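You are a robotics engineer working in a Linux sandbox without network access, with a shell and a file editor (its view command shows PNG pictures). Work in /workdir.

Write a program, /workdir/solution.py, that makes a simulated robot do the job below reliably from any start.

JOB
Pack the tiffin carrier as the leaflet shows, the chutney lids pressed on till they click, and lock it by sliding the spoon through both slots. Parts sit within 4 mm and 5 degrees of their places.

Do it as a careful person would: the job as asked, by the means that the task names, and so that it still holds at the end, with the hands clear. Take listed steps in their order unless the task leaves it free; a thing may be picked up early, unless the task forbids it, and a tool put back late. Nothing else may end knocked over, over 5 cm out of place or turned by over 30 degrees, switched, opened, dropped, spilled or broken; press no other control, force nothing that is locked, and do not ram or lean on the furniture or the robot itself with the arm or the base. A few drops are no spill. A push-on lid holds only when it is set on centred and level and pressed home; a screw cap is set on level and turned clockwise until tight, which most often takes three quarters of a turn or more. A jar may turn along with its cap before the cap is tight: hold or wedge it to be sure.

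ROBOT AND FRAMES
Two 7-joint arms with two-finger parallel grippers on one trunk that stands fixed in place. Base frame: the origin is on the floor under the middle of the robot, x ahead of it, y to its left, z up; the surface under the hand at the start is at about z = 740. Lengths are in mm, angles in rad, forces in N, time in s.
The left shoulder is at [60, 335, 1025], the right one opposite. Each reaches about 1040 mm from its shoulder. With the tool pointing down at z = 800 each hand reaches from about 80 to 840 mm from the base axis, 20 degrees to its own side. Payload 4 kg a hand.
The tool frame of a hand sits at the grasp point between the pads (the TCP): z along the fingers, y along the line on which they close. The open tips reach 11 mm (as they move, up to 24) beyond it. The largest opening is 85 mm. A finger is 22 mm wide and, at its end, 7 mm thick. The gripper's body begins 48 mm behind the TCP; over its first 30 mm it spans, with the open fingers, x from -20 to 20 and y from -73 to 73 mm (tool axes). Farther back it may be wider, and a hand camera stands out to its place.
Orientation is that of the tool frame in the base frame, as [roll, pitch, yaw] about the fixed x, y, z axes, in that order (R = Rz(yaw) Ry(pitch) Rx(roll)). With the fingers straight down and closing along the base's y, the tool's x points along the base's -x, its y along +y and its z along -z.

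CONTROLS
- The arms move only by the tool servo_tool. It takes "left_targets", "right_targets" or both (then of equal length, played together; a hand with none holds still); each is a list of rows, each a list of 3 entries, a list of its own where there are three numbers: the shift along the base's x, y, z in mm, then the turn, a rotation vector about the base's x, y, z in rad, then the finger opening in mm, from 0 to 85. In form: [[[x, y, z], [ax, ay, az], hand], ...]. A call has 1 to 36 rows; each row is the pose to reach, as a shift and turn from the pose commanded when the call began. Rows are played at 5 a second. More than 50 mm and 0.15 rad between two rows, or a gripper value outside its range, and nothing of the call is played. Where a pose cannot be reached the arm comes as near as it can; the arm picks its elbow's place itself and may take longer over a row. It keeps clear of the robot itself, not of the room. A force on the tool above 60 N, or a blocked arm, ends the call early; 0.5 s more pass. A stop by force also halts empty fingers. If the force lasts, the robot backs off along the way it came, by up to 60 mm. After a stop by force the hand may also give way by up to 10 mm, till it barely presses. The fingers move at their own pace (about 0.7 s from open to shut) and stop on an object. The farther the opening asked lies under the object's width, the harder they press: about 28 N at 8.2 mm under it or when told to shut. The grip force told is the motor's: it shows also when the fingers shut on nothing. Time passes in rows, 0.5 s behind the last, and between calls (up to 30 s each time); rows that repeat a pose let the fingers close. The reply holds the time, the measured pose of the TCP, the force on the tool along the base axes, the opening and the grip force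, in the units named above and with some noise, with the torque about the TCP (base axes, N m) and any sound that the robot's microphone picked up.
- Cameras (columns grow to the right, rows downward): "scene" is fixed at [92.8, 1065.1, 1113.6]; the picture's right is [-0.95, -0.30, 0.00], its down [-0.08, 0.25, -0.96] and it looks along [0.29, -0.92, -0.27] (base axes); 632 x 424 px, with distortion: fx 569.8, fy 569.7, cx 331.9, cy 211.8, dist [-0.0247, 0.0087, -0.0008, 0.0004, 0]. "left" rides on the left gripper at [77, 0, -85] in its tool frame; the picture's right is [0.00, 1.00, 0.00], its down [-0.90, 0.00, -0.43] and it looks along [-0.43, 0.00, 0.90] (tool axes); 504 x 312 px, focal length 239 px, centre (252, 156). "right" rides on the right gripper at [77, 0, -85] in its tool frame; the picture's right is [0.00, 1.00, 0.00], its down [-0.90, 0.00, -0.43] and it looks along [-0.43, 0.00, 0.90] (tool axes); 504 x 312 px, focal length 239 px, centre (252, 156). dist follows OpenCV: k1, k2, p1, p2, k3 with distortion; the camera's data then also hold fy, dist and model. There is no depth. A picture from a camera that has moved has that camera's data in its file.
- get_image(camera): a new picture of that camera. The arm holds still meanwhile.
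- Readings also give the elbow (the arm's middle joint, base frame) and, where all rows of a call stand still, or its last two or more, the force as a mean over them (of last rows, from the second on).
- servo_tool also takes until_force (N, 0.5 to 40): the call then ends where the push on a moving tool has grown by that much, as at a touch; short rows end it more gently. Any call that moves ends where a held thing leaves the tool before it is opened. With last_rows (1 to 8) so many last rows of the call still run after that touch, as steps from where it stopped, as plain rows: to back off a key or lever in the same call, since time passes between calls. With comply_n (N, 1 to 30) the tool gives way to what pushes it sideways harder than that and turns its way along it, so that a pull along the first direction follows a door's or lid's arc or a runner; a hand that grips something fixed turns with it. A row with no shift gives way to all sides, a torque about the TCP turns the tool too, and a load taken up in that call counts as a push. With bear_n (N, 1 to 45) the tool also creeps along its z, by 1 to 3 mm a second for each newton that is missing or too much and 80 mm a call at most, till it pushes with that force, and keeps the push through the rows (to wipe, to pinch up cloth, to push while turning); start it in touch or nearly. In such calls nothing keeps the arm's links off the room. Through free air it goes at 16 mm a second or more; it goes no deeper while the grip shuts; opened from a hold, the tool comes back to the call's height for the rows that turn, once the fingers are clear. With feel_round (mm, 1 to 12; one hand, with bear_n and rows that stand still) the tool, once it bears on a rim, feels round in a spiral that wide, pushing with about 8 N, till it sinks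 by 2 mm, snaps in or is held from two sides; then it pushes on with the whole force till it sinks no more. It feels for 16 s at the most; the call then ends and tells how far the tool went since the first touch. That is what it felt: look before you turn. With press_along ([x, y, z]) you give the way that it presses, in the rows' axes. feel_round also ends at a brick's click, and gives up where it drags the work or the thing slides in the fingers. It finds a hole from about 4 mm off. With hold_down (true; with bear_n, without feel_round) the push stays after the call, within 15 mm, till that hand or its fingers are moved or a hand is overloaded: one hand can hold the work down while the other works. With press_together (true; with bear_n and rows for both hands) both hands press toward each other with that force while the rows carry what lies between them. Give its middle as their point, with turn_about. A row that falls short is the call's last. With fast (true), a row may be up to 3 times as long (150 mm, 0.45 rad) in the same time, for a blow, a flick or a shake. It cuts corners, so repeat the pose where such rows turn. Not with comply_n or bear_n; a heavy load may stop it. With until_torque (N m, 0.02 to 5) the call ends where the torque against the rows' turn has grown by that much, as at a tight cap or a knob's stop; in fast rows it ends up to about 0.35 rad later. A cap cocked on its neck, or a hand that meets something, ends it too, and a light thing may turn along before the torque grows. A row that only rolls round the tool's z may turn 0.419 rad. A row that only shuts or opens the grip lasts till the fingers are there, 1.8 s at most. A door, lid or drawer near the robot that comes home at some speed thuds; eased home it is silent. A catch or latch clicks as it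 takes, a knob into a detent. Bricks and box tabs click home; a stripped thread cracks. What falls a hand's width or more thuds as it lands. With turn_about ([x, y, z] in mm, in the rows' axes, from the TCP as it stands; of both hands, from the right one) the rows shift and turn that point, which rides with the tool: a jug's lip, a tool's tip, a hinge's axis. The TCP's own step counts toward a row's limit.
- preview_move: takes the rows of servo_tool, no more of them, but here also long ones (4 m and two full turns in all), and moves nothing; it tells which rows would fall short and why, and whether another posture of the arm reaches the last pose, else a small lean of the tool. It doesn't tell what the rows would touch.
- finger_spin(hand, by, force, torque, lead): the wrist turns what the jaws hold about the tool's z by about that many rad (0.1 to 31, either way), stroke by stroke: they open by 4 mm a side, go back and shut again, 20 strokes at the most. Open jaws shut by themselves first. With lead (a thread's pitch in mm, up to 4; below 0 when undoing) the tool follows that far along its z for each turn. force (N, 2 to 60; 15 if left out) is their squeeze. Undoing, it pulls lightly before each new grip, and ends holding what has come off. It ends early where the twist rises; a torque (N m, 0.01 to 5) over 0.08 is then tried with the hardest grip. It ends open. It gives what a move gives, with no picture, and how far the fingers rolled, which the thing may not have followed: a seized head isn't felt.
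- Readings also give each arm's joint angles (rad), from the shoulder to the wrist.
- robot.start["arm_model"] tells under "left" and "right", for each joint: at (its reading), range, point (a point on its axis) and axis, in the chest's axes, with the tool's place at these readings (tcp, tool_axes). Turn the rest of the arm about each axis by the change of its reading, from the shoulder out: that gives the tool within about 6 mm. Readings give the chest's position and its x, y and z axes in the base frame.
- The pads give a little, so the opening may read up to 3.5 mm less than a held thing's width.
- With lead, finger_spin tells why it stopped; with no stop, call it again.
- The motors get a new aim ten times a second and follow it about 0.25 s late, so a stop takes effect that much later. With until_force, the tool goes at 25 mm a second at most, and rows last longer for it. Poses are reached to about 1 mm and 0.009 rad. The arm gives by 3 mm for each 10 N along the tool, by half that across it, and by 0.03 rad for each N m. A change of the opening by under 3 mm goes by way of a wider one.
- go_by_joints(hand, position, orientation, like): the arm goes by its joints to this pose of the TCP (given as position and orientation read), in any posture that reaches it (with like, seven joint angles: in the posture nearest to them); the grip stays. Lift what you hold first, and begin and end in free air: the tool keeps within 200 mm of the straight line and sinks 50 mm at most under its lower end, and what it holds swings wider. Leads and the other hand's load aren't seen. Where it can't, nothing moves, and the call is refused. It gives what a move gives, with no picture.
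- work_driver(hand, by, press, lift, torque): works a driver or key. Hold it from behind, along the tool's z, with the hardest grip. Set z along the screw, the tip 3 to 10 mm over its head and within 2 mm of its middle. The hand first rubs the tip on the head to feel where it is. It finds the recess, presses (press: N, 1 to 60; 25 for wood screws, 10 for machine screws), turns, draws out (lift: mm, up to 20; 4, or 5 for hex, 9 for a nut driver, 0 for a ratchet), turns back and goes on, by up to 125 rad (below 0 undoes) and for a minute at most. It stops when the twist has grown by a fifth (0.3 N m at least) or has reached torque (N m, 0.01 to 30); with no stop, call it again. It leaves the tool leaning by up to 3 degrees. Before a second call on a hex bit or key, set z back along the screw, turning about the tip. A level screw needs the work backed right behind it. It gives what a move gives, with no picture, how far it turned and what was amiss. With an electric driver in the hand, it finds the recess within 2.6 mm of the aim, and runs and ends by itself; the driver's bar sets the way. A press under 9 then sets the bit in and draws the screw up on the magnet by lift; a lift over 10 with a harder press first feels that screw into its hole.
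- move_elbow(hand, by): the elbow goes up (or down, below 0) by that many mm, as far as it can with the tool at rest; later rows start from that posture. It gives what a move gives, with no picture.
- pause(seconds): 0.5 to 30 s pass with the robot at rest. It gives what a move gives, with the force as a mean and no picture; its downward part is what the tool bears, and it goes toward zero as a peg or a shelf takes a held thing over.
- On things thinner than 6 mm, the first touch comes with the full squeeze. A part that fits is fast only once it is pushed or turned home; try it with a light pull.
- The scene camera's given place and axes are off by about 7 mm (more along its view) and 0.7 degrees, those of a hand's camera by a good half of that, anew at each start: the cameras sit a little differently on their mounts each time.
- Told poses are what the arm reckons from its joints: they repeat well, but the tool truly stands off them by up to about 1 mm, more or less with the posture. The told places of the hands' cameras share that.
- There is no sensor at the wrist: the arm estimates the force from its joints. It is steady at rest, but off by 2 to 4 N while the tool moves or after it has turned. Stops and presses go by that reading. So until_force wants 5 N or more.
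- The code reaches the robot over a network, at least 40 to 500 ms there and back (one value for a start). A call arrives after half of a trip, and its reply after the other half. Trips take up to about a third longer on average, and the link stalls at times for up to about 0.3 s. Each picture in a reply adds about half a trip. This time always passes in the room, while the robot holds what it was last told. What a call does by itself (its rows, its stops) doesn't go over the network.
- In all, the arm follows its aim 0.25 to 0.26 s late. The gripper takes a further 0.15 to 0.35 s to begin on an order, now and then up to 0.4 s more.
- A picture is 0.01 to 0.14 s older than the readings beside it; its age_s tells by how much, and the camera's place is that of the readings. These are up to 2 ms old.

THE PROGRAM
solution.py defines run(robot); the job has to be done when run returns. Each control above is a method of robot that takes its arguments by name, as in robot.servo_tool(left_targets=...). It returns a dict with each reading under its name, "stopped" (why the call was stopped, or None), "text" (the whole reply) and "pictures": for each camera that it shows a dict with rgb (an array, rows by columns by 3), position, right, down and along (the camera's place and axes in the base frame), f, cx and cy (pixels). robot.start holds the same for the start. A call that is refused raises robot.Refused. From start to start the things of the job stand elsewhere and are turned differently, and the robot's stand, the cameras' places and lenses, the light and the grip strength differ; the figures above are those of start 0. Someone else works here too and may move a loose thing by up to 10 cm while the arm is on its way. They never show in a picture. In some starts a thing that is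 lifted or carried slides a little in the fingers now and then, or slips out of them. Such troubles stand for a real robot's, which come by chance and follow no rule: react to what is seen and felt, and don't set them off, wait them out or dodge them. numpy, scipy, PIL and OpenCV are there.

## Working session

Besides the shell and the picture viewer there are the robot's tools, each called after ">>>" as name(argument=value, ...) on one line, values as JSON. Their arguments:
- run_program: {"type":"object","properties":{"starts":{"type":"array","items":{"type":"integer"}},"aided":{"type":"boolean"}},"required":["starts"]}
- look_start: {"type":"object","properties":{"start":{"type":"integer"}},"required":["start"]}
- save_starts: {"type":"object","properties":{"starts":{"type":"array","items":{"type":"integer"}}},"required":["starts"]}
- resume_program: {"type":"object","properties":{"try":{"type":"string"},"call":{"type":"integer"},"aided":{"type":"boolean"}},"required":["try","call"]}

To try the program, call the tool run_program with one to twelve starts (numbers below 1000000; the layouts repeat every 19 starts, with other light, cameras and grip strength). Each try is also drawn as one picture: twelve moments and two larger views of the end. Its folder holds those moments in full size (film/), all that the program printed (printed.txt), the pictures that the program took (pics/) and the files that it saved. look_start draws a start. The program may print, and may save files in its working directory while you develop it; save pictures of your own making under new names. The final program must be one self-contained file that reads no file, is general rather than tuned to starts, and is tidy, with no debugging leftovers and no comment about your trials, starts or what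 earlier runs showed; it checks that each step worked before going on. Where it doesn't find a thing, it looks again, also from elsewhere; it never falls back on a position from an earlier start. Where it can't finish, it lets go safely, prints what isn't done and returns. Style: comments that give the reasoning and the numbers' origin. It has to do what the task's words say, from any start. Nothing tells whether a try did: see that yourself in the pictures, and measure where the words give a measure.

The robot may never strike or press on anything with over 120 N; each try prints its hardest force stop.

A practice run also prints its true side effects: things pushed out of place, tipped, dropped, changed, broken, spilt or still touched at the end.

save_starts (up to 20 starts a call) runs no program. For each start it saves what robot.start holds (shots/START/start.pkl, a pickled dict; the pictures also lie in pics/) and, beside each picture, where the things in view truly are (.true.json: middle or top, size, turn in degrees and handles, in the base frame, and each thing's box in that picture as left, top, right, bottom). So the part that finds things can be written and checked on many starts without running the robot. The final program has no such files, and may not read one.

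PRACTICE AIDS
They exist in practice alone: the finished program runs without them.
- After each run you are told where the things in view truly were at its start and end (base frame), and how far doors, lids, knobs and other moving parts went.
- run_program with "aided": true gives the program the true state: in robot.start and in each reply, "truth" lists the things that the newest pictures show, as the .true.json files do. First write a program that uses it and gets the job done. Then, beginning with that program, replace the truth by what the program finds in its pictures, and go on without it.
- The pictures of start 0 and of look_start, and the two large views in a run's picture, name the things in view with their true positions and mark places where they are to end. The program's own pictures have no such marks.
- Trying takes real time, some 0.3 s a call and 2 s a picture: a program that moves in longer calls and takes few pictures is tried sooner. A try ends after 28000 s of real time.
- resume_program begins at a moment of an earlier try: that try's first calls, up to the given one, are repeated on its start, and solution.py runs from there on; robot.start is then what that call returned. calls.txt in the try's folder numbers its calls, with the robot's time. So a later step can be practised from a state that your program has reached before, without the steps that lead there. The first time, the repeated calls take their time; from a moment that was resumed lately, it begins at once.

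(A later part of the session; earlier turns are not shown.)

```bash
cd /workdir && cat src/j_plan.py
```

```text
# ---------------------------------------------------------------- planning

HOVER = 50.0  # the last look is taken this far above a grip or a place

# `take` is the hand's pose in the part's axes, `goal` the part's pose where it is let go.
Plan = namedtuple("Plan", "cost arm grip take goal")
NO_PLAN = Plan(np.inf, None, None, None, None)


def crowding(arm, hand, width, obstacles, lift):
    """The cost of a hand pose: 0 with room to spare, infinite if blocked or out of reach."""
    if not (arm.reaches(hand) and arm.reaches(hand + lift * Z)):
        return np.inf
    room = clearance(hand, width + 5, obstacles)
    stretched = not arm.reaches(hand.at_height(TABLE + UPRIGHT_TOP + HOVER))  # it could not pass over the frame here
    return 24 / room - 2 + 10 * stretched if room > 0.8 else np.inf


def nearby(points, p):
    return points[apart(points, p) < 120 + 0.9 * (points[:, 2] - TABLE)]


def lift_at(p, obstacles):
    """How far the hand has to rise from a point to get away."""
    return max(obstacles[apart(obstacles, p) < 120, 2].max(initial=0) + 30 - p[2], HOVER + 20)


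def ways_to_take(arm, part, pose, grip, obstacles):
    """(cost, hand pose in the part's axes) for each way to apply a grip."""
    floor = TABLE if pose.p[2] + part.bottom < TRAY - 2 else TRAY
    if lowest(pose @ grip.hand, grip.width) < floor:
        return [(np.inf, grip.hand)]
    changes = [failed.hand.inv @ grip.hand for failed in part.failed_grips]
    distrust = sum(12 * np.exp(-np.linalg.norm(turn_vector(change.R)) / 0.3 - abs(change.p[2]) / 3)
                   for change in changes)
    takes = [spin @ grip.hand for spin in part.spins]
    return [(distrust + crowding(arm, pose @ take, grip.width, obstacles, HOVER + 20), take) for take in takes]


def ways_to_put(arm, part, grips, places, obstacles, finger_floor=0.0):
    """For each grip that serves: its cost, the grip, and its (cost, part pose) choices.

    The fingers stay above `finger_floor`; the part drops what is then left of the way.
    """
    obstacles, found = nearby(obstacles, places[0].p), []
    lift = lift_at(places[0].p, obstacles)
    for grip in grips:
        if found and grip.cost > min(entry[0] for entry in found) + 12:
            break
        drop = max(0, finger_floor - lowest(places[0] @ grip.hand, grip.width))
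        goals = [place @ spin + drop * Z for place in places for spin in part.spins]
        goals = [(crowding(arm, goal @ grip.hand, grip.width, obstacles, lift), goal) for goal in goals]
        goals = [(grip.cost + cost + drop ** 2 / 8, goal) for cost, goal in goals if cost < np.inf]
        if goals:
            found.append((min(cost for cost, _ in goals), grip, goals))
    return sorted(found, key=lambda entry: entry[0])


def plan_transfer(arm, part, pose, puts, obstacles):
    """The cheapest way for one arm to take the part at `pose` to one of `puts`."""
    obstacles = nearby(obstacles, pose.p)
    best = NO_PLAN
    for least, grip, goals in puts:
        if least >= best.cost:
            break
        takes = [(cost, take, arm.winding(pose @ take))
                 for cost, take in ways_to_take(arm, part, pose, grip, obstacles) if least + cost < best.cost]
        for put_cost, goal in goals if takes else ():
            winding = arm.winding(goal @ grip.hand)
            for take_cost, take, first_winding in takes:
                cost = take_cost + put_cost + 0.3 * abs(winding - first_winding)
                if cost < best.cost:
                    best = Plan(cost, arm, grip, take, goal @ grip.hand @ take.inv)
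    return best


def best_transfer(part, pose, puts, obstacles):
    return min((plan_transfer(arm, part, pose, puts[arm], obstacles) for arm in puts), key=lambda plan: plan.cost)


def plan_drag(arms, part, shift, obstacles):
    """The easiest way to set the shut fingers on top of a part and move it along. Friction alone
    barely does that, so the tips' leading edge goes behind its crest, or they lean the way they go."""
    points, obstacles = part.pose @ part.surface, nearby(obstacles, part.pose.p)
    height, ahead = points[:, 2].max(), unit(shift)
    crest = np.array([*points[points[:, 2] > height - 3.5, :2].mean(0), height])
    plans = [NO_PLAN]
    for yaw, pitch, x, y in itertools.product(angles(180, 20)[1:], angles(20, 5), (-1, 0, 1), (-1, 0, 1)):
        back, facing_ahead = (5.5, unit(np.array([x, y, 0]))) if x or y else (0, 3 * Z)
        hand = hand_pose(crest - back * ahead, yaw, pitch) @ Pose((-11 * x, -7.5 * y, -tip_reach(0)))
        purchase = hand.R @ facing_ahead @ ahead
        if purchase < 0.5 or lowest(hand, 0) < height - 4.5:  # the dividers' tops are 9 below the crest
            continue
        grip = Grip(lean_cost(pitch, 0) + 40 * abs(1 - purchase) + 4 * (not back), part.pose.inv @ hand, 0)
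        for arm in arms:
            cost = sum(crowding(arm, hand + way, -4, obstacles, lift_at(crest, obstacles)) for way in (0, shift))
            cost += 0.3 * abs(arm.winding(hand) - arm.winding(arm.pose)) + apart(arm.pose.p, crest) / 200
            plans.append(Plan(cost + grip.cost, arm, grip, grip.hand, part.pose + shift))
    return min(plans, key=lambda plan: plan.cost)


def plan_drag_toward(arms, part, place, obstacles):
    """A drag straight to a place or, where the hand has no room for that, at an angle."""
    for veer in (0, 0.6, -0.6, 0.9, -0.9):
        plan = plan_drag(arms, part, turn(Z * veer) @ (place.p - part.pose.p) * [1, 1, 0] * np.cos(veer), obstacles)
        if plan.cost < 45:
            break
    return plan


def way_out(part, obstacles):
    """The short straight shift that gives a hemmed-in part the most room."""
    def worth(shift):
        gaps = [apart(obstacles, part.pose.p + share * shift).min() - part.radius for share in np.linspace(0, 1, 9)]
        return gaps[-1] - apart(shift, 0) / 5 - 10 * max(0, min(gaps[0], 2) - min(gaps))

    return max((way * level(angle) for way in (8, 14, 20, 28) for angle in angles(180, 15)), key=worth)


def room_to_take(bench, part, plan):
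    if plan.cost == np.inf:
        return 0.0
    return clearance(part.pose @ plan.take, plan.grip.width + 5, bench.obstacles(part))


def free_spots(bench, part, count=4):
    """Roomy places on the white tray, which lies between the arms."""
    spots = bench.trays[WHITE_TRAY] @ [(x, y, 4) for x in range(-90, 91, 10) for y in range(-100, 101, 10)]
    obstacles = bench.obstacles(part)
    room = np.array([apart(obstacles, spot).min() for spot in spots])
    for _ in range(count):
        spot = spots[room.argmax()]
        if room.max() > part.radius + 8:
            yield np.array([*spot[:2], TRAY - part.bottom])
        room[apart(spots, spot) < 45] = 0


def plan_righting(bench, arms, pakoda):
    """A transfer that tips a toppled pakoda toward upright as far as the hand can lean, a quarter
    turn at most, and takes it to a free spot. Returns the stand-in to take, and the plan."""
    up, obstacles, choices = pakoda.pose.R[:, 2], bench.obstacles(pakoda), []
    axes = Pose.flat(pakoda.pose @ PAKODA_MIDDLE, heading(up))
    for short, spot in itertools.product((0, 0.3, 1), free_spots(bench, pakoda, 2)):
        swing = min(np.arccos(up[2]), np.pi / 2) * (1 - short)
        lump = make_toppled(pakoda, axes, swing)
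        height = -(Pose.flat(0 * Z, 0, -swing) @ lump.surface)[:, 2].min()
        places = [Pose.flat(spot + height * Z, yaw, -swing) for yaw in angles(180, 30)[1:]]
        puts = {arm: ways_to_put(arm, lump, easy_grips(arm, lump, obstacles), places, obstacles, TRAY + 2)
                for arm in arms}
        plan = best_transfer(lump, axes, puts, obstacles)
        choices.append((plan.cost + 40 * short, lump, plan))
    return min(choices, key=lambda choice: choice[0])[1:]


def easy_grips(arm, part, obstacles, count=20):
    obstacles = nearby(obstacles, part.pose.p)
    costs = [grip.cost + min(cost for cost, _ in ways_to_take(arm, part, part.pose, grip, obstacles))
             for grip in part.grips]
    return [part.grips[k] for k in sorted(np.argsort(costs)[:count]) if costs[k] < np.inf]


def plan_move(bench, part, puts):
    """The next transfer of a part: straight to its place if one arm can do that with ease,
    else to a free spot from where it can be gripped anew."""
    obstacles = bench.obstacles(part)
    best = best_transfer(part, part.pose, puts, obstacles)
    direct, detour = True, 6.0
    easiest = min((put[0][0] for put in puts.values() if put), default=np.inf)
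    if best.cost > easiest + detour and part.tint:
        total = best.cost
        grips = {arm: easy_grips(arm, part, obstacles) for arm in puts}
        yaws = [0] if part.turns == ROUND else angles(180, 45)[1:]
        for spot, yaw in itertools.product(free_spots(bench, part), yaws):
            pose = Pose.flat(spot, yaw)
            aside = {arm: ways_to_put(arm, part, grips[arm], [pose], obstacles) for arm in puts}
            plan = best_transfer(part, part.pose, aside, obstacles)
            if plan.cost + detour + easiest < total - 0.5:
                cost = plan.cost + detour + best_transfer(part, pose, puts, obstacles).cost
                if cost < total:
                    best, total, direct = plan, cost, False
    return best, direct
```

```bash
cd /workdir && cat src/k_hands.py
```

```text
# ---------------------------------------------------------------- looking, taking, putting

class Hands:
    """The two arms at the bench. One works at a time while the other waits to the side."""

    def __init__(self, robot, bench):
        self.bench = bench
        self.left, self.right = self.arms = Arm(robot, "left"), Arm(robot, "right")
        self.arm = self.left

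    def survey(self, shift):
        """Find everything on the table, from viewpoints that are moved by `shift`."""
        views = []
        if self.bench.trays:
            for arm in sorted(self.arms, key=lambda arm: arm is not self.arm):
                self.use(arm)
                self.travel(Pose([400, 200 * arm.sign, 1080], arm.home.R))
                arm.set_grip(85)
                views += self.overview(arm, shift)
        self.bench.note_all(views or self.get_ready(shift))

    def get_ready(self, shift):
        """Calibrate both cameras on the leaflet and find what stands fixed. Returns the overview."""
        for arm in self.arms:
            arm.follow([arm.pose, arm.pose.at_height(arm.home.p[2])], 150)
            arm.test_strength()
        for arm in self.arms:
            arm.unwind(arm.home)
        sheet, leaning, downward = None, [], []
        for arm, place, bearing in ((self.right, (500, -10, 1080), 32), (self.left, (480, 220, 1080), -15)):
            self.arm = arm
            lean = Pose(place + 2 * shift * Y, turn(np.cross(-Z, level(bearing * DEG)) * 42 * DEG))
            views = []
            for yaw in (45, 135, 225, 315):
                arm.move(lean @ hand_pose((0, 0, 0), (bearing + yaw) * DEG), FAST)
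                views.append(arm.look())
            overview = self.overview(arm, shift)
            arm.unwind(arm.home)
            arm.mount, sheet = calibrate(views + overview, sheet or find_leaflet(views))
            leaning, downward = leaning + views, downward + overview
        self.bench.note_leaflet(leaning + downward, sheet)
        self.bench.note_trays(downward)
        return downward

    def overview(self, arm, shift):
        """Three pictures from 440 mm up that cover this arm's half of the table."""
        views = []
        stations = ((130, 1), (440, 1), (280, 0)) if arm is self.left else ((-40, 1), (-320, 1), (-170, 0))
        for y, straight_down in stations:
            hand = hand_pose((0, 0, 0), np.pi, -CAMERA_TILT * straight_down)
            arm.move(hand + ([475 + shift, y + shift, 1180] - hand @ MOUNT.p), FAST)
            views.append(arm.look())
        return views

    def use(self, arm):
        if arm is not self.arm:
            self.park(self.arm)
            self.arm = arm

    def park(self, arm):
        self.travel(arm.home, arm=arm)
        if abs(arm.joints[2]) > 0.6:  # the elbow has wandered to the side
            arm.unwind(arm.home)

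    def lift_needed(self, arm, hand, heights, opening):
        """How much higher the hand must be to clear all things by 20 mm, and to keep the
        wrist 265 mm from the shoulder, which is as close as the elbow lets it come."""
        points = hand_points(opening)
        if arm.load:
            points = np.concatenate([points, arm.held @ arm.load.surface])
        points = hand @ points
        wrist = arm.wrist(hand)
        folded = np.sqrt(265 ** 2 - apart(wrist, 0) ** 2) - wrist[2] if apart(wrist, 0) < 265 else 0
        return max(0, folded, (heights(points) + 20 - points[:, 2]).max())

    def travel(self, goal, descend=True, arm=None):
        """Rise, cross over as low as is safe, and come straight down to the goal."""
        arm = arm or self.arm
        heights = self.bench.heights(arm.load, berth=140)
        way = arm.between(arm.pose, goal, level_load=bool(arm.load) and arm.load.turns != 1)
        zs = np.array([pose.p[2] + self.lift_needed(arm, pose, heights, arm.opening) for pose in way])
        zs = maximum_filter1d(zs, 3, mode="nearest")
        zs = np.minimum(np.maximum.accumulate(zs), np.maximum.accumulate(zs[::-1])[::-1])
        way = [Pose([*pose.p[:2], z], pose.R) for pose, z in zip(way, zs)]
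        if zs[0] > arm.pose.p[2] + 3:
            arm.move(way[0])
        arm.follow([arm.pose] + way, FAST)
        arm.raise_elbow()
        if descend and zs[-1] > goal.p[2] + 1:
            arm.move(goal)

    def viewpoint(self, arms, stations, obstacles=None):
        """The handiest arm and hand pose among these (cost, hand pose) pairs."""
        heights = self.bench.heights(more=obstacles)
        choices = [(cost + abs(arm.winding(hand) - arm.winding(arm.pose)) + 4 * (arm is not self.arm)
                    + abs(apart(arm.wrist(hand), 0) - 450) / 100 + 6 * hand.tilt, arm, hand)
                   for arm in arms for cost, hand in stations]
        for _, arm, hand in sorted(choices, key=lambda choice: choice[0]):
            if (arm.reaches(hand, 1.8) and arm.reaches(hand.at_height(max(hand.p[2], 1030)), 1.5)
                    and not self.lift_needed(arm, hand, heights, 85.0)):
                return arm, hand
        raise Trouble("neither hand can look there")

    def look_at(self, point, eyes):
        """A picture of a point from one of these (cost, camera place) pairs."""
        arm, hand = self.viewpoint(self.arms, [(cost, hand) for cost, eye in eyes for hand in aimed(eye, point)])
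        self.use(arm)
        self.travel(hand + 30 * Z, descend=False)
        arm.grip = 85.0
        arm.move(hand)
        arm.set_grip(85)
        return arm.look()

    def look_down(self, point, height):
        """A picture from above a point, as nearly straight above as an arm gets."""
        shifts = [0 * Z] + [50 * level(angle) for angle in angles(180, 60)[1:]]
        return self.look_at(point, [(apart(shift, 0) / 25 + lift / 30, point + shift + (height + lift) * Z)
                                    for shift in shifts for lift in (0, 70, 150)])

    def inspect(self, part):
        """Look closely at a loose part."""
        view = self.look_down(part.pose.p + part.top * Z, 200 + part.radius)
        pose, score = part.sight([view], Pose.flat(part.pose.p, part.pose.yaw), 10, np.pi if part.tint else 0.0)
        if part.turns == 2:
            pose, score = part.sight_leaning(view, pose, score)
        if score < part.least_score:
            raise Trouble(f"the {part.name} is not where it was")
        if part in self.bench.eggs:
            pose = self.inspect_egg(part, view, pose)
        elif part in self.bench.pakodas:
            pose = self.inspect_pakoda(part, view, pose)
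        part.pose = pose

    def inspect_pakoda(self, pakoda, above, pose):
        """Its outline tells whether it has toppled. If it seems so, a look from the side makes sure."""
        middle = pose @ PAKODA_MIDDLE
        if toppling([above], middle, 1.3) is None:
            return pose
        eyes = [(way / 30, middle + way * (level(angle) + Z)) for angle in angles(180, 45) for way in (130, 170)]
        R = toppling([above, self.look_at(middle, eyes)], middle, 1.45)
        if R is None:
            return pose
        lumps = (PAKODA_LUMPS - PAKODA_MIDDLE) @ R.T
        middle[2] = self.bench.floor(middle) - lumps[:, 2].min()
        found = fit_edges([above.tinted(pakoda.tint)], silhouette(lumps), Pose(middle), [3, 3, 0.01, 1e-4, 1e-4, 1e-4])
        return Pose(found.p - R @ PAKODA_MIDDLE, R)

    def stand_up(self, pakoda):
        lump, plan = plan_righting(self.bench, self.arms, pakoda)
        if plan.cost == np.inf:
            self.drag_clear(pakoda)
            return
        pakoda.pose = None
        self.take(lump, plan)
        self.set_down(plan.goal)
        pakoda.pose = self.bench.resting(pakoda, lump.pose)

    def inspect_egg(self, egg, above, pose):
        """A second look, from the side, tells which end is pointed and how far it dips."""
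        def sighting(flip, dip):
            found, score = egg.sight([above], Pose.flat(pose.p, pose.yaw + flip, dip), 4, 0.1)
            guess = search_edges(beside, egg.model, found, 6, 2)[0]
            return found, score + egg.refine(beside, guess, [3, 3, 3, 0.001, 0.001, 0.001])[1]

        eyes = [(abs(skew) * 10 + way / 30, pose.p + way * (level(pose.yaw + side + skew) + Z))
                for side in angles(90, 180) for skew in angles(40, 20) for way in (130, 200)]
        beside = [self.look_at(pose.p, eyes).tinted(egg.tint)]
        return max((sighting(flip, dip) for flip in (0, np.pi) for dip in EGG_DIPS), key=score_of)[0]

    def hover(self, plan, pose, opening):
        """Bring the hand above its grip on a part at this pose, and look from there."""
        self.use(plan.arm)
        self.travel(pose @ plan.take + HOVER * Z, descend=False)
        self.arm.set_grip(opening)
        self.arm.move(pose @ plan.take + HOVER * Z, 80)
        return self.arm.look()

    def take(self, part, plan):
        """Grip a part and lift it clear."""
        arm, width = plan.arm, plan.grip.width
        room = room_to_take(self.bench, part, plan)
        part.failed_grips = part.failed_grips + [plan.grip]  # until the part is up
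        view = self.hover(plan, part.pose, width + 5 + np.clip(1.5 * (room - 2), 0, 12))
        pose, score = part.sight([view], part.pose, 6, 0.0)
        if score < part.least_score:
            raise Trouble(f"the {part.name} is not where it was")
        part.pose = Pose(pose.p, turn(Z * wrap(pose.yaw - part.pose.yaw) / 2) @ part.pose.R)
        if arm.feel_to(part.pose @ plan.take) > 3:
            raise Trouble(f"the fingers met something above the {part.name}")
        arm.close_on(width, part.squeeze)
        if not arm.is_holding() or abs(arm.opening - width) > 5:
            raise Trouble(f"the fingers did not close on the {part.name}")
        # The pads centre the part between them; in the other two directions the hand's miss remains.
        miss = (arm.pose.inv @ part.pose.p - plan.take.inv.p) * [1, 0, 1]
        arm.load, arm.held = part, plan.take.inv + miss
        arm.move(arm.pose + HOVER * Z, 60)
        part.failed_grips.pop()

    def check_load(self):
        """See how the part sits in the fingers now; it may have slid. Returns the view past it."""
        arm, part = self.arm, self.arm.load
        view = arm.look()
        pose, score = part.sight_held(view, view.tool @ arm.held)
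        if score < 0.12:
            raise Trouble(f"the {part.name} has shifted in the fingers")
        arm.held = view.tool.inv @ pose
        return view.past(pose @ part.surface)

    def look_past_load(self, hand):
        """See the stack from near this hand pose, from where the load hides little of it.
        The two arms' reckonings differ by up to 4 mm, so the one that carries has to look."""
        arm, top = self.arm, self.bench.top
        view = self.check_load()
        rim = top.pose @ ring(UPRIGHT_OUT, top.top * (top is not self.bench.frame))[:, 0]

        def shown(shift):
            view.camera = (hand + shift) @ arm.mount
            return arm.reaches(hand + shift) + view.sees(rim).mean() - apart(view.camera.p, top.pose.p) / 400

        self.travel(hand + max((x * X + y * Y for x in range(-180, 181, 20) for y in range(-180, 181, 20)), key=shown))
        self.bench.note_stack(self.check_load())

    def lower(self, hand_there, near, shifts):
        """Lower the load to within `near` of its seat. If it catches on an edge, lift it, see how
        it sits in the fingers now, and try it a little to the side."""
        arm = self.arm
        for tries, shift in enumerate([0 * Z, *shifts]):
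            if tries:
                arm.move(arm.pose + 6 * Z, 30)
                self.check_load()
                arm.move((hand_there() + shift).at_height(arm.pose.p[2]), 30)
            left = arm.feel_to(hand_there() + shift, near=near)
            if left < near:
                return
        raise Trouble(f"the {arm.load.name} caught {left:.0f} mm above its seat")

    def let_go(self, wider):
        arm = self.arm
        if arm.load:
            arm.unload()
        arm.set_grip(arm.opening + wider)
        arm.move(arm.pose + HOVER * Z, 50)

    def set_down(self, pose):
        arm = self.arm
        self.travel(pose @ arm.held.inv + HOVER * Z)
        arm.feel_to(pose @ arm.held.inv, near=6)
        self.let_go(10)

    def drag(self, start, end):
        arm = self.arm
        if arm.feel_to(start + 2 * Z) < 3.5 and arm.touch_down(4.0, 9):
            arm.move(arm.pose + (end.p - start.p) * [1, 1, 0], 15)
        arm.move(arm.pose + HOVER * Z, 50)

    def drag_clear(self, part):
        obstacles = self.bench.obstacles(part)
        plan = plan_drag(self.arms, part, way_out(part, obstacles), obstacles)
        if plan.cost == np.inf:
            raise Trouble(f"the {part.name} is out of reach")
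        self.hover(plan, part.pose, 0)
        self.drag(part.pose @ plan.take, plan.goal @ plan.take)
        part.pose = self.bench.resting(part, plan.goal)

    def nudge(self, part, plan):
        """Slide a part in the uppermost tin to where the plan has it, pinched or dragged."""
        arm, bench, width = plan.arm, self.bench, plan.grip.width
        place = bench.top.pose.inv @ plan.goal.at_height(part.pose.p[2])
        bench.note_stack(self.hover(plan, part.pose, width and width + 7), 4)
        start, end = (bench.over_dividers(pose @ plan.take, width) for pose in (part.pose, bench.top.pose @ place))
        if not width:
            self.drag(start, end)
        elif arm.feel_to(start) < 3.5:
            arm.close_on(width, part.squeeze)
            arm.feel_to(end)
            self.let_go(8)
        else:
            arm.move(arm.pose + HOVER * Z, 50)

    def get_clear(self):
        """After trouble: set a held part back where it came from, and draw the hand up."""
        arm = self.arm
        arm.settle()
        if arm.load and arm.is_holding():
            self.set_down(arm.load.pose)
            return
        arm.load = arm.held = None
        if arm.is_holding():
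            arm.set_grip(arm.opening + 7)
        arm.servo(pace([arm.pose, arm.pose.at_height(min(arm.pose.p[2] + HOVER, arm.home.p[2]))], 50))
        if not arm.reaches(arm.pose, 0.3) or abs(arm.joints[4:]).max() > 2.8:  # a joint is at its end
            arm.servo(pace([arm.pose, arm.pose.at_height(arm.home.p[2])], 100))
            arm.unwind(arm.home)

    def retire(self):
        """Leave off with the hands empty and clear. A part that can't be taken back is lowered
        till it stands on something."""
        try:
            self.get_clear()
        except Trouble:
            self.arm.feel_to(self.arm.pose.at_height(TABLE))
            self.let_go(10)
        self.park(self.arm)
```

```bash
cd /workdir && cat src/l_job.py
```

```text
# ---------------------------------------------------------------- the job

TRUE_ENOUGH = 2.2  # of the 4 mm allowed; the rest is left for the error of seeing and for settling


class Berth:
    """A place in a tin: the like parts that may go there, the poses that they may have there
    (in the tin's axes), and the one that is there now."""

    def __init__(self, parts, places):
        self.parts, self.places = parts, places
        self.part = None
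        self.nudges = 0


class Packer:
    def __init__(self, robot):
        self.troubles = (Trouble, robot.Refused)
        self.bench = Bench()
        self.hands = Hands(robot, self.bench)

    def look_at_stack(self):
        view = self.hands.look_down(self.bench.frame.pose @ (UPRIGHT_TOP * Z), 140)
        self.bench.note_stack(view)
        return view

    def ways_in(self, part, grips, places):
        """For each arm, the ways to put a part at one of these places on the stack's top."""
        top = self.bench.top
        finger_floor = top.pose.p[2] + top.finger_floor
        return {arm: ways_to_put(arm, part, grips, [top.pose @ place for place in places],
                                 self.bench.obstacles(part), finger_floor) for arm in self.hands.arms}

    def fetch(self, parts, places):
        """Take the handiest of like parts so that it can be put at one of these places.
        Returns it, and where to let go of it in the axes of the stack's top."""
        hands, bench = self.hands, self.bench
        seen = [part for part in parts if part in bench.loose and part.pose]
        if not seen:
            raise Trouble(f"no {parts[0].name} is to be seen")
        puts = self.ways_in(seen[0], seen[0].grips, places)
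        part = min(seen, key=lambda part: best_transfer(part, part.pose, puts, bench.obstacles(part)).cost)
        for tries in range(6):
            hands.inspect(part)
            if is_toppled(part.pose):
                hands.stand_up(part)
                continue
            plan, direct = plan_move(bench, part, puts)
            if part in (*bench.pakodas, *bench.caps.values()) and room_to_take(bench, part, plan) < 3 / (1 + tries):
                hands.drag_clear(part)
                continue
            if plan.cost == np.inf:
                break
            hands.take(part, plan)
            if direct:
                return part, bench.top.pose.inv @ plan.goal
            hands.set_down(plan.goal)
            part.pose = bench.resting(part, part.pose)
        raise Trouble(f"no grip on the {part.name} serves")

    def stack(self, part):
        """Set a tin or the lid into the frame, its lugs astride the uprights."""
        def hand_at(height, aside=0.0):
            return bench.frame.pose @ Pose((0, aside, height)) @ arm.held.inv

        hands, bench = self.hands, self.bench
        if part in bench.packed:
            return
        rise = FRAME_FLOOR if bench.top is bench.frame else STACK_PITCH
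        seat = bench.top.pose.p[2] + rise - TABLE
        self.fetch([part], [Pose(rise * Z)])
        arm = hands.arm
        hands.look_past_load(hand_at(UPRIGHT_TOP + 30))
        # A tin's foot could catch on an upright's top or slot. So it comes down beside them and
        # goes in sideways, its foot below the slots and its lugs still above the tops.
        aside = 0 if part is bench.cover else min((-40, 40), key=lambda aside: (
            not arm.reaches(hand_at(UPRIGHT_TOP, aside)), -clearance(hand_at(178, aside), 10, bench.fixed, 60)))
        arm.move(hand_at(UPRIGHT_TOP + 30, aside))
        hands.check_load()
        arm.move(hand_at(178 if aside else UPRIGHT_TOP + 6, aside), 60)
        arm.settle()
        if aside:
            hands.check_load()
            if arm.feel_to(hand_at(178)) > 3:
                raise Trouble(f"the {part.name} does not go in between the uprights")
        try:
            hands.lower(lambda: hand_at(seat - 4), 9, [bench.frame.pose.R @ shift for shift in shifts_round(2.0)])
            hands.check_load()
            there = arm.pose @ arm.held
            if abs(there.p[2] - TABLE - seat) > 4.5 or there.tilt > 4 * DEG:
                raise Trouble(f"the {part.name} is not down on its seat")
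        except Slipped as trouble:  # the uprights guide it to its seat
            print(trouble)
        arm.load = None
        bench.note_packed(part)
        bench.top, part.pose = part, bench.frame.pose @ Pose(seat * Z)
        hands.let_go(12)

    def lower_in(self, parts, places):
        """Bring one of like parts down to one of these places in the uppermost tin, and return it."""
        def hand_there():
            bounce = pakoda_bounce(arm.held) * (part in bench.pakodas)
            hand = bench.top.pose @ place.at_height(places[0].p[2]) @ Pose(-bounce) @ arm.held.inv
            return bench.over_dividers(hand, arm.opening)

        hands, bench = self.hands, self.bench
        part, place = self.fetch(parts, places)
        arm = hands.arm
        hands.travel(hand_there() + HOVER * Z, descend=False)
        bench.note_stack(hands.check_load())
        arm.move(hand_there().at_height(arm.pose.p[2]))
        arm.move(hand_there() + HOVER * Z, 70)
        bench.note_stack(hands.check_load(), 4)
        arm.move(hand_there() + (HOVER - 5) * Z)
        hands.lower(hand_there, 4, shifts_round(2.5))
        return part

    def take_stock(self, berths):
        """See which berths of the uppermost tin are filled, and how."""
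        bench = self.bench
        view = self.look_at_stack().through(bench.top.pose @ ring(TIN_BORE, TIN_HEIGHT)[:, 0])
        for berth in berths:
            # A part that is missing on the table may have slipped into its berth.
            part = berth.part or next((part for part in berth.parts if not part.pose), None)
            if not part:
                continue
            place = bench.top.pose @ berth.places[0]
            guess, sweep = (Pose.flat(place.p, part.pose.yaw), 0.1) if berth.part else (place, np.pi)
            pose, score = part.sight([view], guess, 14, sweep)
            if score > 0.25 and part.colouring(view, pose) > 0.15:
                if not berth.part:
                    bench.note_packed(part)
                # Its shaded side shows little colour, so the plain edges have the last word.
                slack = [2, 2, 0.2, 0.001, 0.001, 0.05]
                berth.part, part.pose = part, fit_edges([view], part.model, pose, slack, (1.5, 1.5))
            elif berth.part:
                bench.note_lost(part)
                berth.part = None
                raise Trouble(f"a {part.name} is not in its place")

    def true_up(self, berth):
        """Nudge a part that sits off its place, three times at most. Returns whether it did."""
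        hands, bench, part = self.hands, self.bench, berth.part
        place = min((bench.top.pose @ place for place in berth.places),
                    key=lambda place: abs(wrap(place.yaw - part.pose.yaw)))
        miss = place.inv @ part.pose
        askew = part in bench.eggs and abs(miss.yaw) > 4 * DEG
        if berth.nudges == 3 or apart(miss.p, 0) < TRUE_ENOUGH and not askew:
            return False
        if part in bench.pakodas:
            plan = plan_drag_toward(hands.arms, part, place, bench.obstacles(part))
        else:
            plan = best_transfer(part, part.pose, self.ways_in(part, part.nudges, berth.places), bench.obstacles(part))
        berth.nudges += 1
        if plan.cost < np.inf:
            hands.nudge(part, plan)
        return plan.cost < np.inf

    def fill(self, berths):
        """Fill the uppermost tin, going by what is seen in it."""
        while True:
            self.take_stock(berths)
            if any(self.true_up(berth) for berth in berths if berth.part):
                continue
            berth = next((berth for berth in berths if not berth.part), None)
            if not berth:
                return
            berth.part, berth.nudges = self.lower_in(berth.parts, berth.places), 0
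            self.bench.note_packed(berth.part)
            self.hands.let_go(7)

    def press_till_click(self):
        """Press, harder step by step, till a snap is heard; then ease off."""
        arm = self.hands.arm
        for force in (10, 18, 26):
            arm.servo([arm.pose] * 10, bear_n=force)
            clicked = "snap" in arm.sounds or "click" in arm.sounds
            if clicked:
                break
        arm.servo([arm.pose] * 10, bear_n=3)
        return clicked

    def close_pot(self, colour):
        """Set a pot's lid on and press it home; if it doesn't click, try it a little to the side."""
        hands, bench = self.hands, self.bench
        cap, pot = bench.caps[colour], bench.pots[colour]
        if cap in bench.packed:
            return
        for arm in hands.arms:
            arm.sounds = ""
        self.lower_in([cap], [Pose(bench.top.pose.inv @ pot.pose.p + CAP_SEAT * Z)])
        arm = hands.arm
        first, shifts = arm.pose, shifts_round(2.0)
        while not self.press_till_click():
            if not shifts:
                raise Trouble(f"the {cap.name} did not click")
            there = first + shifts.pop()
            arm.follow([arm.pose, arm.pose + 10 * Z, there + 10 * Z], 30)
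            arm.feel_to(there)
        bench.note_packed(cap)
        hands.let_go(7)

    def lock(self):
        """One hand slides the spoon through the slots while the other watches from the side."""
        hands, bench = self.hands, self.bench
        self.look_at_stack()
        if bench.spoon in bench.packed:
            return
        self.fetch([bench.spoon], [spoon_at(STATIONS[0]) + (TABLE - bench.top.pose.p[2]) * Z])
        arm = hands.arm
        hands.look_past_load(bench.frame.pose @ spoon_at(-UPRIGHT_OUT) @ arm.held.inv + 70 * Z)
        hands.travel(bench.frame.pose @ spoon_at(STATIONS[0]) @ arm.held.inv + 60 * Z)
        threader = Threader(hands)
        try:
            threader.post_watch()
            threader.thread()
        finally:
            hands.park(threader.watcher)

    def push_home(self):
        """Take the spoon by its bowl and slide it the rest of the way."""
        hands, bench = self.hands, self.bench
        spoon, frame = bench.spoon, bench.frame
        for _ in range(4):
            view = hands.look_down(frame.pose @ (20, 0, UPRIGHT_TOP), 200)
            height = SLOT_Z - SLOT_HALF_HEIGHT + BAR_HALF_HEIGHT + bench.note_stack(view)
            guess = frame.pose @ Pose(frame.pose.inv @ spoon.pose.p * X + height * Z)
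            spoon.pose, score = spoon.sight([view], guess, 20, 0.0)
            if score < spoon.least_score:
                raise Trouble("the spoon is not to be seen in the slots")
            tip = (frame.pose.inv @ spoon.pose @ (SPOON_TIP * X))[0]
            if abs(TIP_HOME - tip) < 1.5:
                return
            choices = [(arm, frame.pose @ spoon_at(tip) @ pinch(BOWL_X * X, BOWL_WIDTH, 12, yaw).hand)
                       for arm in hands.arms for yaw in (0, np.pi)]
            arm, hand = min(choices, key=lambda choice: (not choice[0].reaches(choice[1]), choice[0] is not hands.arm))
            hands.use(arm)
            hands.travel(hand + HOVER * Z)
            arm.set_grip(BOWL_WIDTH + 14)
            arm.feel_to(hand)
            arm.close_on(BOWL_WIDTH, 14)
            arm.feel_to(arm.pose + frame.pose.R @ ((TIP_HOME - tip) * X))
            spoon.pose = frame.pose @ spoon_at(TIP_HOME)
            hands.let_go(14)
        raise Trouble("the spoon does not go home")

    def attempt(self, step, *arguments):
        """Do a step. After trouble, look at the whole table anew and go on from what is there;
        give up when it comes six times with no part packed in between."""
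        failures = Counter()
        while True:
            try:
                if failures:
                    self.hands.get_clear()
                if failures or not self.bench.frame.pose:
                    self.hands.survey((0, 25, -25)[sum(failures.values()) % 3])
                return step(*arguments)
            except self.troubles as trouble:
                print(trouble)
                failures[len(self.bench.packed)] += 1
                if max(failures.values()) == 6:
                    raise

    def steps(self):
        """The leaflet's steps as (words, method, arguments), with its places in the tins' axes."""
        bench = self.bench
        sectors = [[Pose.flat(43 * level(angle) + TIN_FLOOR * Z, angle + flip) for flip in (0, np.pi)]
                   for angle in np.array([30, 150, 210, 330, 90, 270]) * DEG]
        nests = [[Pose.flat((x, 0, TIN_FLOOR - bench.eggs[0].bottom), np.pi / 2)] for x in (-25, 25)]
        rings = {"green": [Pose((-32, 0, TIN_FLOOR))], "red": [Pose((32, 0, TIN_FLOOR))]}
        return [("red tin in the frame", self.stack, bench.tins["red"]),
                ("pakodas in it", self.fill, [Berth(bench.pakodas, places) for places in sectors]),
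                ("yellow tin on it", self.stack, bench.tins["yellow"]),
                ("eggs in it", self.fill, [Berth(bench.eggs, places) for places in nests]),
                ("green tin on it", self.stack, bench.tins["green"]),
                ("chutney pots in it", self.fill, [Berth([bench.pots[colour]], rings[colour]) for colour in rings]),
                ("lid on the green pot", self.close_pot, "green"),
                ("lid on the red pot", self.close_pot, "red"),
                ("tiffin lid on top", self.stack, bench.cover),
                ("spoon through the slots", self.lock),
                ("spoon pushed home", self.push_home)]

    def pack(self):
        steps = self.steps()
        try:
            while steps:
                self.attempt(*steps[0][1:])
                del steps[0]
        except self.troubles:
            print("Not done:", ", ".join(step[0] for step in steps))
        try:
            self.hands.retire()
        except self.troubles as trouble:
            print("The hands may not be clear:", trouble)


def run(robot):
    Packer(robot).pack()
```

```bash
cd /workdir && cat src/h_parts.py
```

```text
# ---------------------------------------------------------------- the parts and how to hold them

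ROUND = np.inf
FINGER_FLOOR = DIVIDER_TOP + 1  # how deep the fingers may go in a tin with dividers
Grip = namedtuple("Grip", "cost hand width")  # `hand` is the tool's pose in the part's axes


def corner_drop(pitch, aside):
    """How far a leaning pad's lowest corner lies below a point on its lower edge."""
    return abs(np.sin(pitch)) * (11 - np.sign(pitch) * aside)


def lean_cost(pitch, roll):
    return (pitch / (18 * DEG)) ** 2 + (roll / (7 * DEG)) ** 2


def pinch(point, width, bite, yaw, pitch=0.0, roll=0.0, cost=0.0, aside=None):
    """A grip on a point with the pads' lowest corner `bite` below it. The point lies `aside`
    of the pads' middle; if they lean, then toward that corner."""
    if aside is None:
        aside = np.clip(15 * pitch, -6, 6)
    depth = (bite - corner_drop(pitch, aside)) / np.cos(pitch)
    hand = hand_pose(point, yaw, pitch, roll) @ Pose([-aside, 0, depth - tip_reach(width)])
    return Grip(cost + lean_cost(pitch, roll), hand, width)


def angles(limit, step):
    return np.arange(-limit, limit + 1, step) * DEG


def tin_grips():
    """By the wall, a quarter turn from the lugs, so that the hand clears the uprights."""
    wall = (TIN_RADIUS + TIN_BORE) / 2
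    return [pinch((0, y, TIN_HEIGHT - 12), TIN_RADIUS - TIN_BORE, 16, yaw, pitch, cost=10 * abs(pitch), aside=0)
            for y in (-wall, wall) for yaw in (0, np.pi) for pitch in angles(20, 10)]


def lump_pinch(skin, edge, yaw, pitch, roll, aside, cost):
    """A grip on a pakoda with the pads' lower edges, which pass its middle `edge` above its foot."""
    hand = hand_pose(edge * Z, yaw, pitch, roll)
    x, y, z = (hand.inv @ skin).T
    y = y[(abs(x + aside) < 11) & (z < 0)]
    return pinch(hand @ ((y.min() + y.max()) / 2 * Y), round(np.ptp(y)), corner_drop(pitch, aside),
                 yaw, pitch, roll, cost, aside)


def pakoda_grips():
    """As high as will hold, since the dividers stop the fingers and it drops the rest of the way;
    above 11 mm the dome is squeezed out. Inside the tin's wall the fingers only fit across its
    short side, or nearly; the other grips are for setting it aside."""
    skews = [(skew, 7.5, (-4, 0, 4)) for skew in angles(15, 5)]
    skews += [(skew * DEG, 15, [0]) for skew in (-75, -60, -45, -30, 30, 45, 60, 75, 90)]
    skin = pakoda_surface(8)
    return [lump_pinch(skin, edge, side + skew, pitch, 0, aside,
                       min(3, (skew / (8 * DEG)) ** 2) + (aside / 5) ** 2 + 12 * (edge > 8))
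            for side in (0, np.pi) for edge in (10.5, 7.5, 5.5) for skew, step, asides in skews
            for pitch in angles(45, step) for aside in asides if aside * pitch >= 0]


def egg_grips(bite):
    """End to end, or nearly: beside an egg the tin has no room for a finger."""
    return [pinch((0, 0, 0), 2 * np.hypot(20.5 * np.sin(skew), 27 * np.cos(skew)), bite, side + skew, pitch, roll,
                  (skew / (20 * DEG)) ** 2)
            for side in (-np.pi / 2, np.pi / 2) for skew in angles(80, 10) for pitch in angles(24, 8)
            for roll in angles(10, 5) if abs(skew) < 45 * DEG or not roll]


def spoon_grips():
    """Close to the bowl, so that the tip gets through both slots before the fingers meet the
    upright. There a rest leaves room only for a corner of the pads. The shallow grip is for
    a spoon that lies flat."""
    ways = [(67.5, 8, 30, 0), (67.5, 7, 25, 5), (67.5, 6, 20, 10), (67.5, 4.8, 15, 20), (54, 3, 0, 40)]
    return [pinch(x * X, 2 * BAR_HALF_WIDTH, bite, yaw, side * lean * DEG,
                  aside=side * 11 * np.sign(lean), cost=cost + 4 * yaw)
            for x, bite, lean, cost in ways for yaw, side in ((0, -1), (np.pi, 1))]


def round_grips(radius, z, bite, most_pitch):
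    return [pinch(z * Z, 2 * radius, bite, 0, pitch, cost=8 * abs(pitch)) for pitch in angles(most_pitch, 8)]


class Part:
    """One loose thing: its looks, its shape, the ways to hold it and where it was last seen.

    `turns` is the number of yaws in which it looks the same.
    `squeeze` is the force to hold it with; `nudges` are the ways to shift it within a tin.
    """

    def __init__(self, name, surface, turns, grips=(), model=None, tint=None, squeeze=30.0, nudges=()):
        self.name, self.surface, self.turns, self.squeeze = name, surface, turns, squeeze
        self.model, self.tint = model or silhouette(surface), TINTS.get(tint)
        self.grips, self.nudges = (sorted(ways, key=lambda grip: grip.cost) for ways in (grips, nudges or grips))
        self.spins = [Pose.flat((0, 0, 0), yaw) for yaw in (angles(180, 15)[1:] if turns == ROUND else [0])]
        self.radius = apart(surface, 0).max()
        self.bottom, self.top = surface[:, 2].min(), surface[:, 2].max()
        self.least_score = 0.4 if tint else 0.15
        self.finger_floor = 0.0  # of a tin: how deep the fingers may go in it
        self.failed_grips = []
        self.pose = None

    def shown_in(self, views, pose):
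        """Those of the views that would show most of it at this pose, prepared for its tint."""
        views = [view for view in views if view.sees(pose @ self.surface[::7]).mean() > 0.3]
        return [view.tinted(self.tint) for view in views] if self.tint else views

    def sight(self, views, guess, span, sweep, rise=0.2):
        """Search within `span` and `sweep` of a guess, then refine. Returns pose and score."""
        views = self.shown_in(views, guess)
        if not views:
            return guess, 0.0
        step = 2.0
        sweep = min(sweep, np.pi / self.turns)
        yaws = np.linspace(-sweep, sweep, 1 + 2 * int(np.ceil(sweep * self.radius / (1.6 * step))))
        pose = search_edges(views, self.model, guess, span, step, yaws)[0]
        return self.refine(views, pose, [4, 4, rise, 0.001, 0.001, 0.001 if self.turns == ROUND else 0.1])

    def refine(self, views, guess, slack, pivot=0 * Z):
        pose = fit_edges(views, self.model, guess, slack, pivot=pivot)
        return pose, search_edges(views, self.model, pose, 0, 1.0, blur=1.0)[1]

    def sight_leaning(self, view, pose, score):
        """A steel part that was dropped may lean on something. Improve on a level sighting, if so."""
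        leaning = pose
        for _ in range(2):
            leaning, better = self.refine([view], leaning, [3, 3, 8, 0.15, 0.15, 0.03])
        if better > score + 0.03 and leaning.tilt > 3 * DEG and leaning.p[2] > pose.p[2] + 1:
            return leaning, better
        return pose, score

    def colouring(self, view, pose):
        """How much of its tint shows where it would be at this pose, from 0 to 1."""
        inside = view.covered(pose @ self.surface) & view.clear > 0
        return view.tinted(self.tint).rgb[inside, 0].sum() / 120 / max(1, inside.sum())

    def sight_held(self, view, guess):
        """Like `sight`, between the fingers, where it may have slid down. They shade a coloured
        part, so its plain edges count too."""
        views = [view, view.tinted(self.tint)] if self.tint else [view]
        if self.model is spoon_model:  # too thin for its size to tell its height
            return self.refine(views, guess, [0.05, 0.5, 0.05, 1e-4, 1e-4, 0.02])
        slid = max((search_edges(views, self.model, guess + -way * Z, 0, 1) for way in range(28)), key=score_of)[0]
        if not self.tint:  # the pads hold it in place, but it may swing about them
            return self.refine(views, slid, [0.2, 0.05, 3, 0.01, 0.05, 0.05], slid.inv @ view.tool.p)
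        # A small part's size tells its distance poorly, so height and place are not both left free.
        return max(self.refine(views, slid, [0.05, 0.05, 3, 0.001, 0.001, 0.001]),
                   self.refine(views, guess, [3, 3, 0.05, 0.001, 0.001, 0.001]), key=score_of)


def make_frame():
    heights = np.arange(6, UPRIGHT_TOP + 1, 4.0)
    halves = np.interp(heights, [197, UPRIGHT_TOP], [UPRIGHT_HALF, 4])
    uprights = [(x, half * share, z) for z, half in zip(heights, halves)
                for share in (0, 0.5, 1) for x in (UPRIGHT_IN, UPRIGHT_OUT)]
    surface = np.concatenate([np.unique(mirrored([uprights], X, Y), axis=0), lathe((FRAME_RADIUS, 8))])
    return Part("frame", surface, 2, model=frame_model)


def make_tin(colour):
    wall = lathe(*[(TIN_BORE, z) for z in (26, 36, 46, TIN_HEIGHT)],
                 *[(TIN_RADIUS, z) for z in (0, 14, 28, 42, TIN_HEIGHT)])
    tin = Part(colour + " tin", np.concatenate([wall, lug_edges(LUG_TOP)[::2, 0]]), 2, tin_grips(), tin_model(colour))
    tin.finger_floor = FINGER_FLOOR if DIVIDERS[colour] else 0.0
    return tin


def make_cover():
    surface = np.concatenate([lathe((TIN_RADIUS, 0), (TIN_RADIUS, COVER_TOP), (KNOB_RADIUS, KNOB_TOP)),
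                              lug_edges(COVER_TOP)[::2, 0]])
    grips = [pinch(15 * Z, 2 * KNOB_RADIUS, 6, yaw, pitch) for yaw in angles(180, 30)[1:] for pitch in angles(16, 8)]
    return Part("tiffin lid", surface, 2, grips, cover_model)


def make_pakoda():
    """Food gets half the squeeze that steel does, so as not to crush it."""
    return Part("pakoda", pakoda_surface(2), 1, pakoda_grips(), silhouette(PAKODA_LUMPS), "pakoda", 13)


def pakoda_bounce(held):
    """How a pakoda shifts as it lands. Pinched by its two widest lumps it hangs askew and rolls
    off to the side; fingers that lean toward its front miss those lumps."""
    return np.interp(held.R[2, 0], [0.1, 0.3], [1, 0.2]) * np.array([1.4, 3.6, 0])


def make_toppled(pakoda, axes, swing):
    """A stand-in for a toppled pakoda, in level axes at its middle whose x points to its top.
    Its grips are for tipping that x up by `swing`."""
    surface = axes.inv @ pakoda.pose @ pakoda.surface
    grips = [pinch(0 * Z, round(np.ptp(surface @ level(np.pi / 2 + skew))), bite, yaw + skew, pitch, aside=0,
                   cost=lean_cost(pitch + side * swing, skew * np.sin(swing)) + 12 - bite)
             for yaw, side in ((0, 1), (np.pi, -1)) for skew in angles(90, 15) for pitch in angles(55, 10)
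             for bite in (4.5, 8, 10, 12) if bite > corner_drop(pitch, 0) + 2 * np.cos(pitch)]
    lump = Part("pakoda", surface, 1, grips, tint="pakoda", squeeze=pakoda.squeeze)
    lump.pose = axes
    return lump


def make_egg():
    return Part("egg", egg_surface(), 1, egg_grips(6), tint="egg", squeeze=14, nudges=egg_grips(2))


def make_pot(colour):
    surface = lathe((20.5, 0), (22.1, 2.5), (22.2, 12), (22.3, 22), (POT_RADIUS, POT_HEIGHT))
    return Part(colour + " pot", surface, ROUND, round_grips(POT_RADIUS, 23, 8, 24), tint=colour, squeeze=18)


def make_cap(colour):
    surface = lathe((CAP_RADIUS, 0), (CAP_RADIUS, 5), (CAP_RADIUS, CAP_HEIGHT))
    return Part(colour + " pot lid", surface, ROUND, round_grips(CAP_RADIUS, 6, 4.5, 16), tint=colour)


def make_spoon():
    surface = np.concatenate([spoon_model(100 * Z)[:, 0], lathe((8, -BOWL_DEPTH)) + BOWL_X * X])
    return Part("spoon", surface, 1, spoon_grips(), spoon_model)
```

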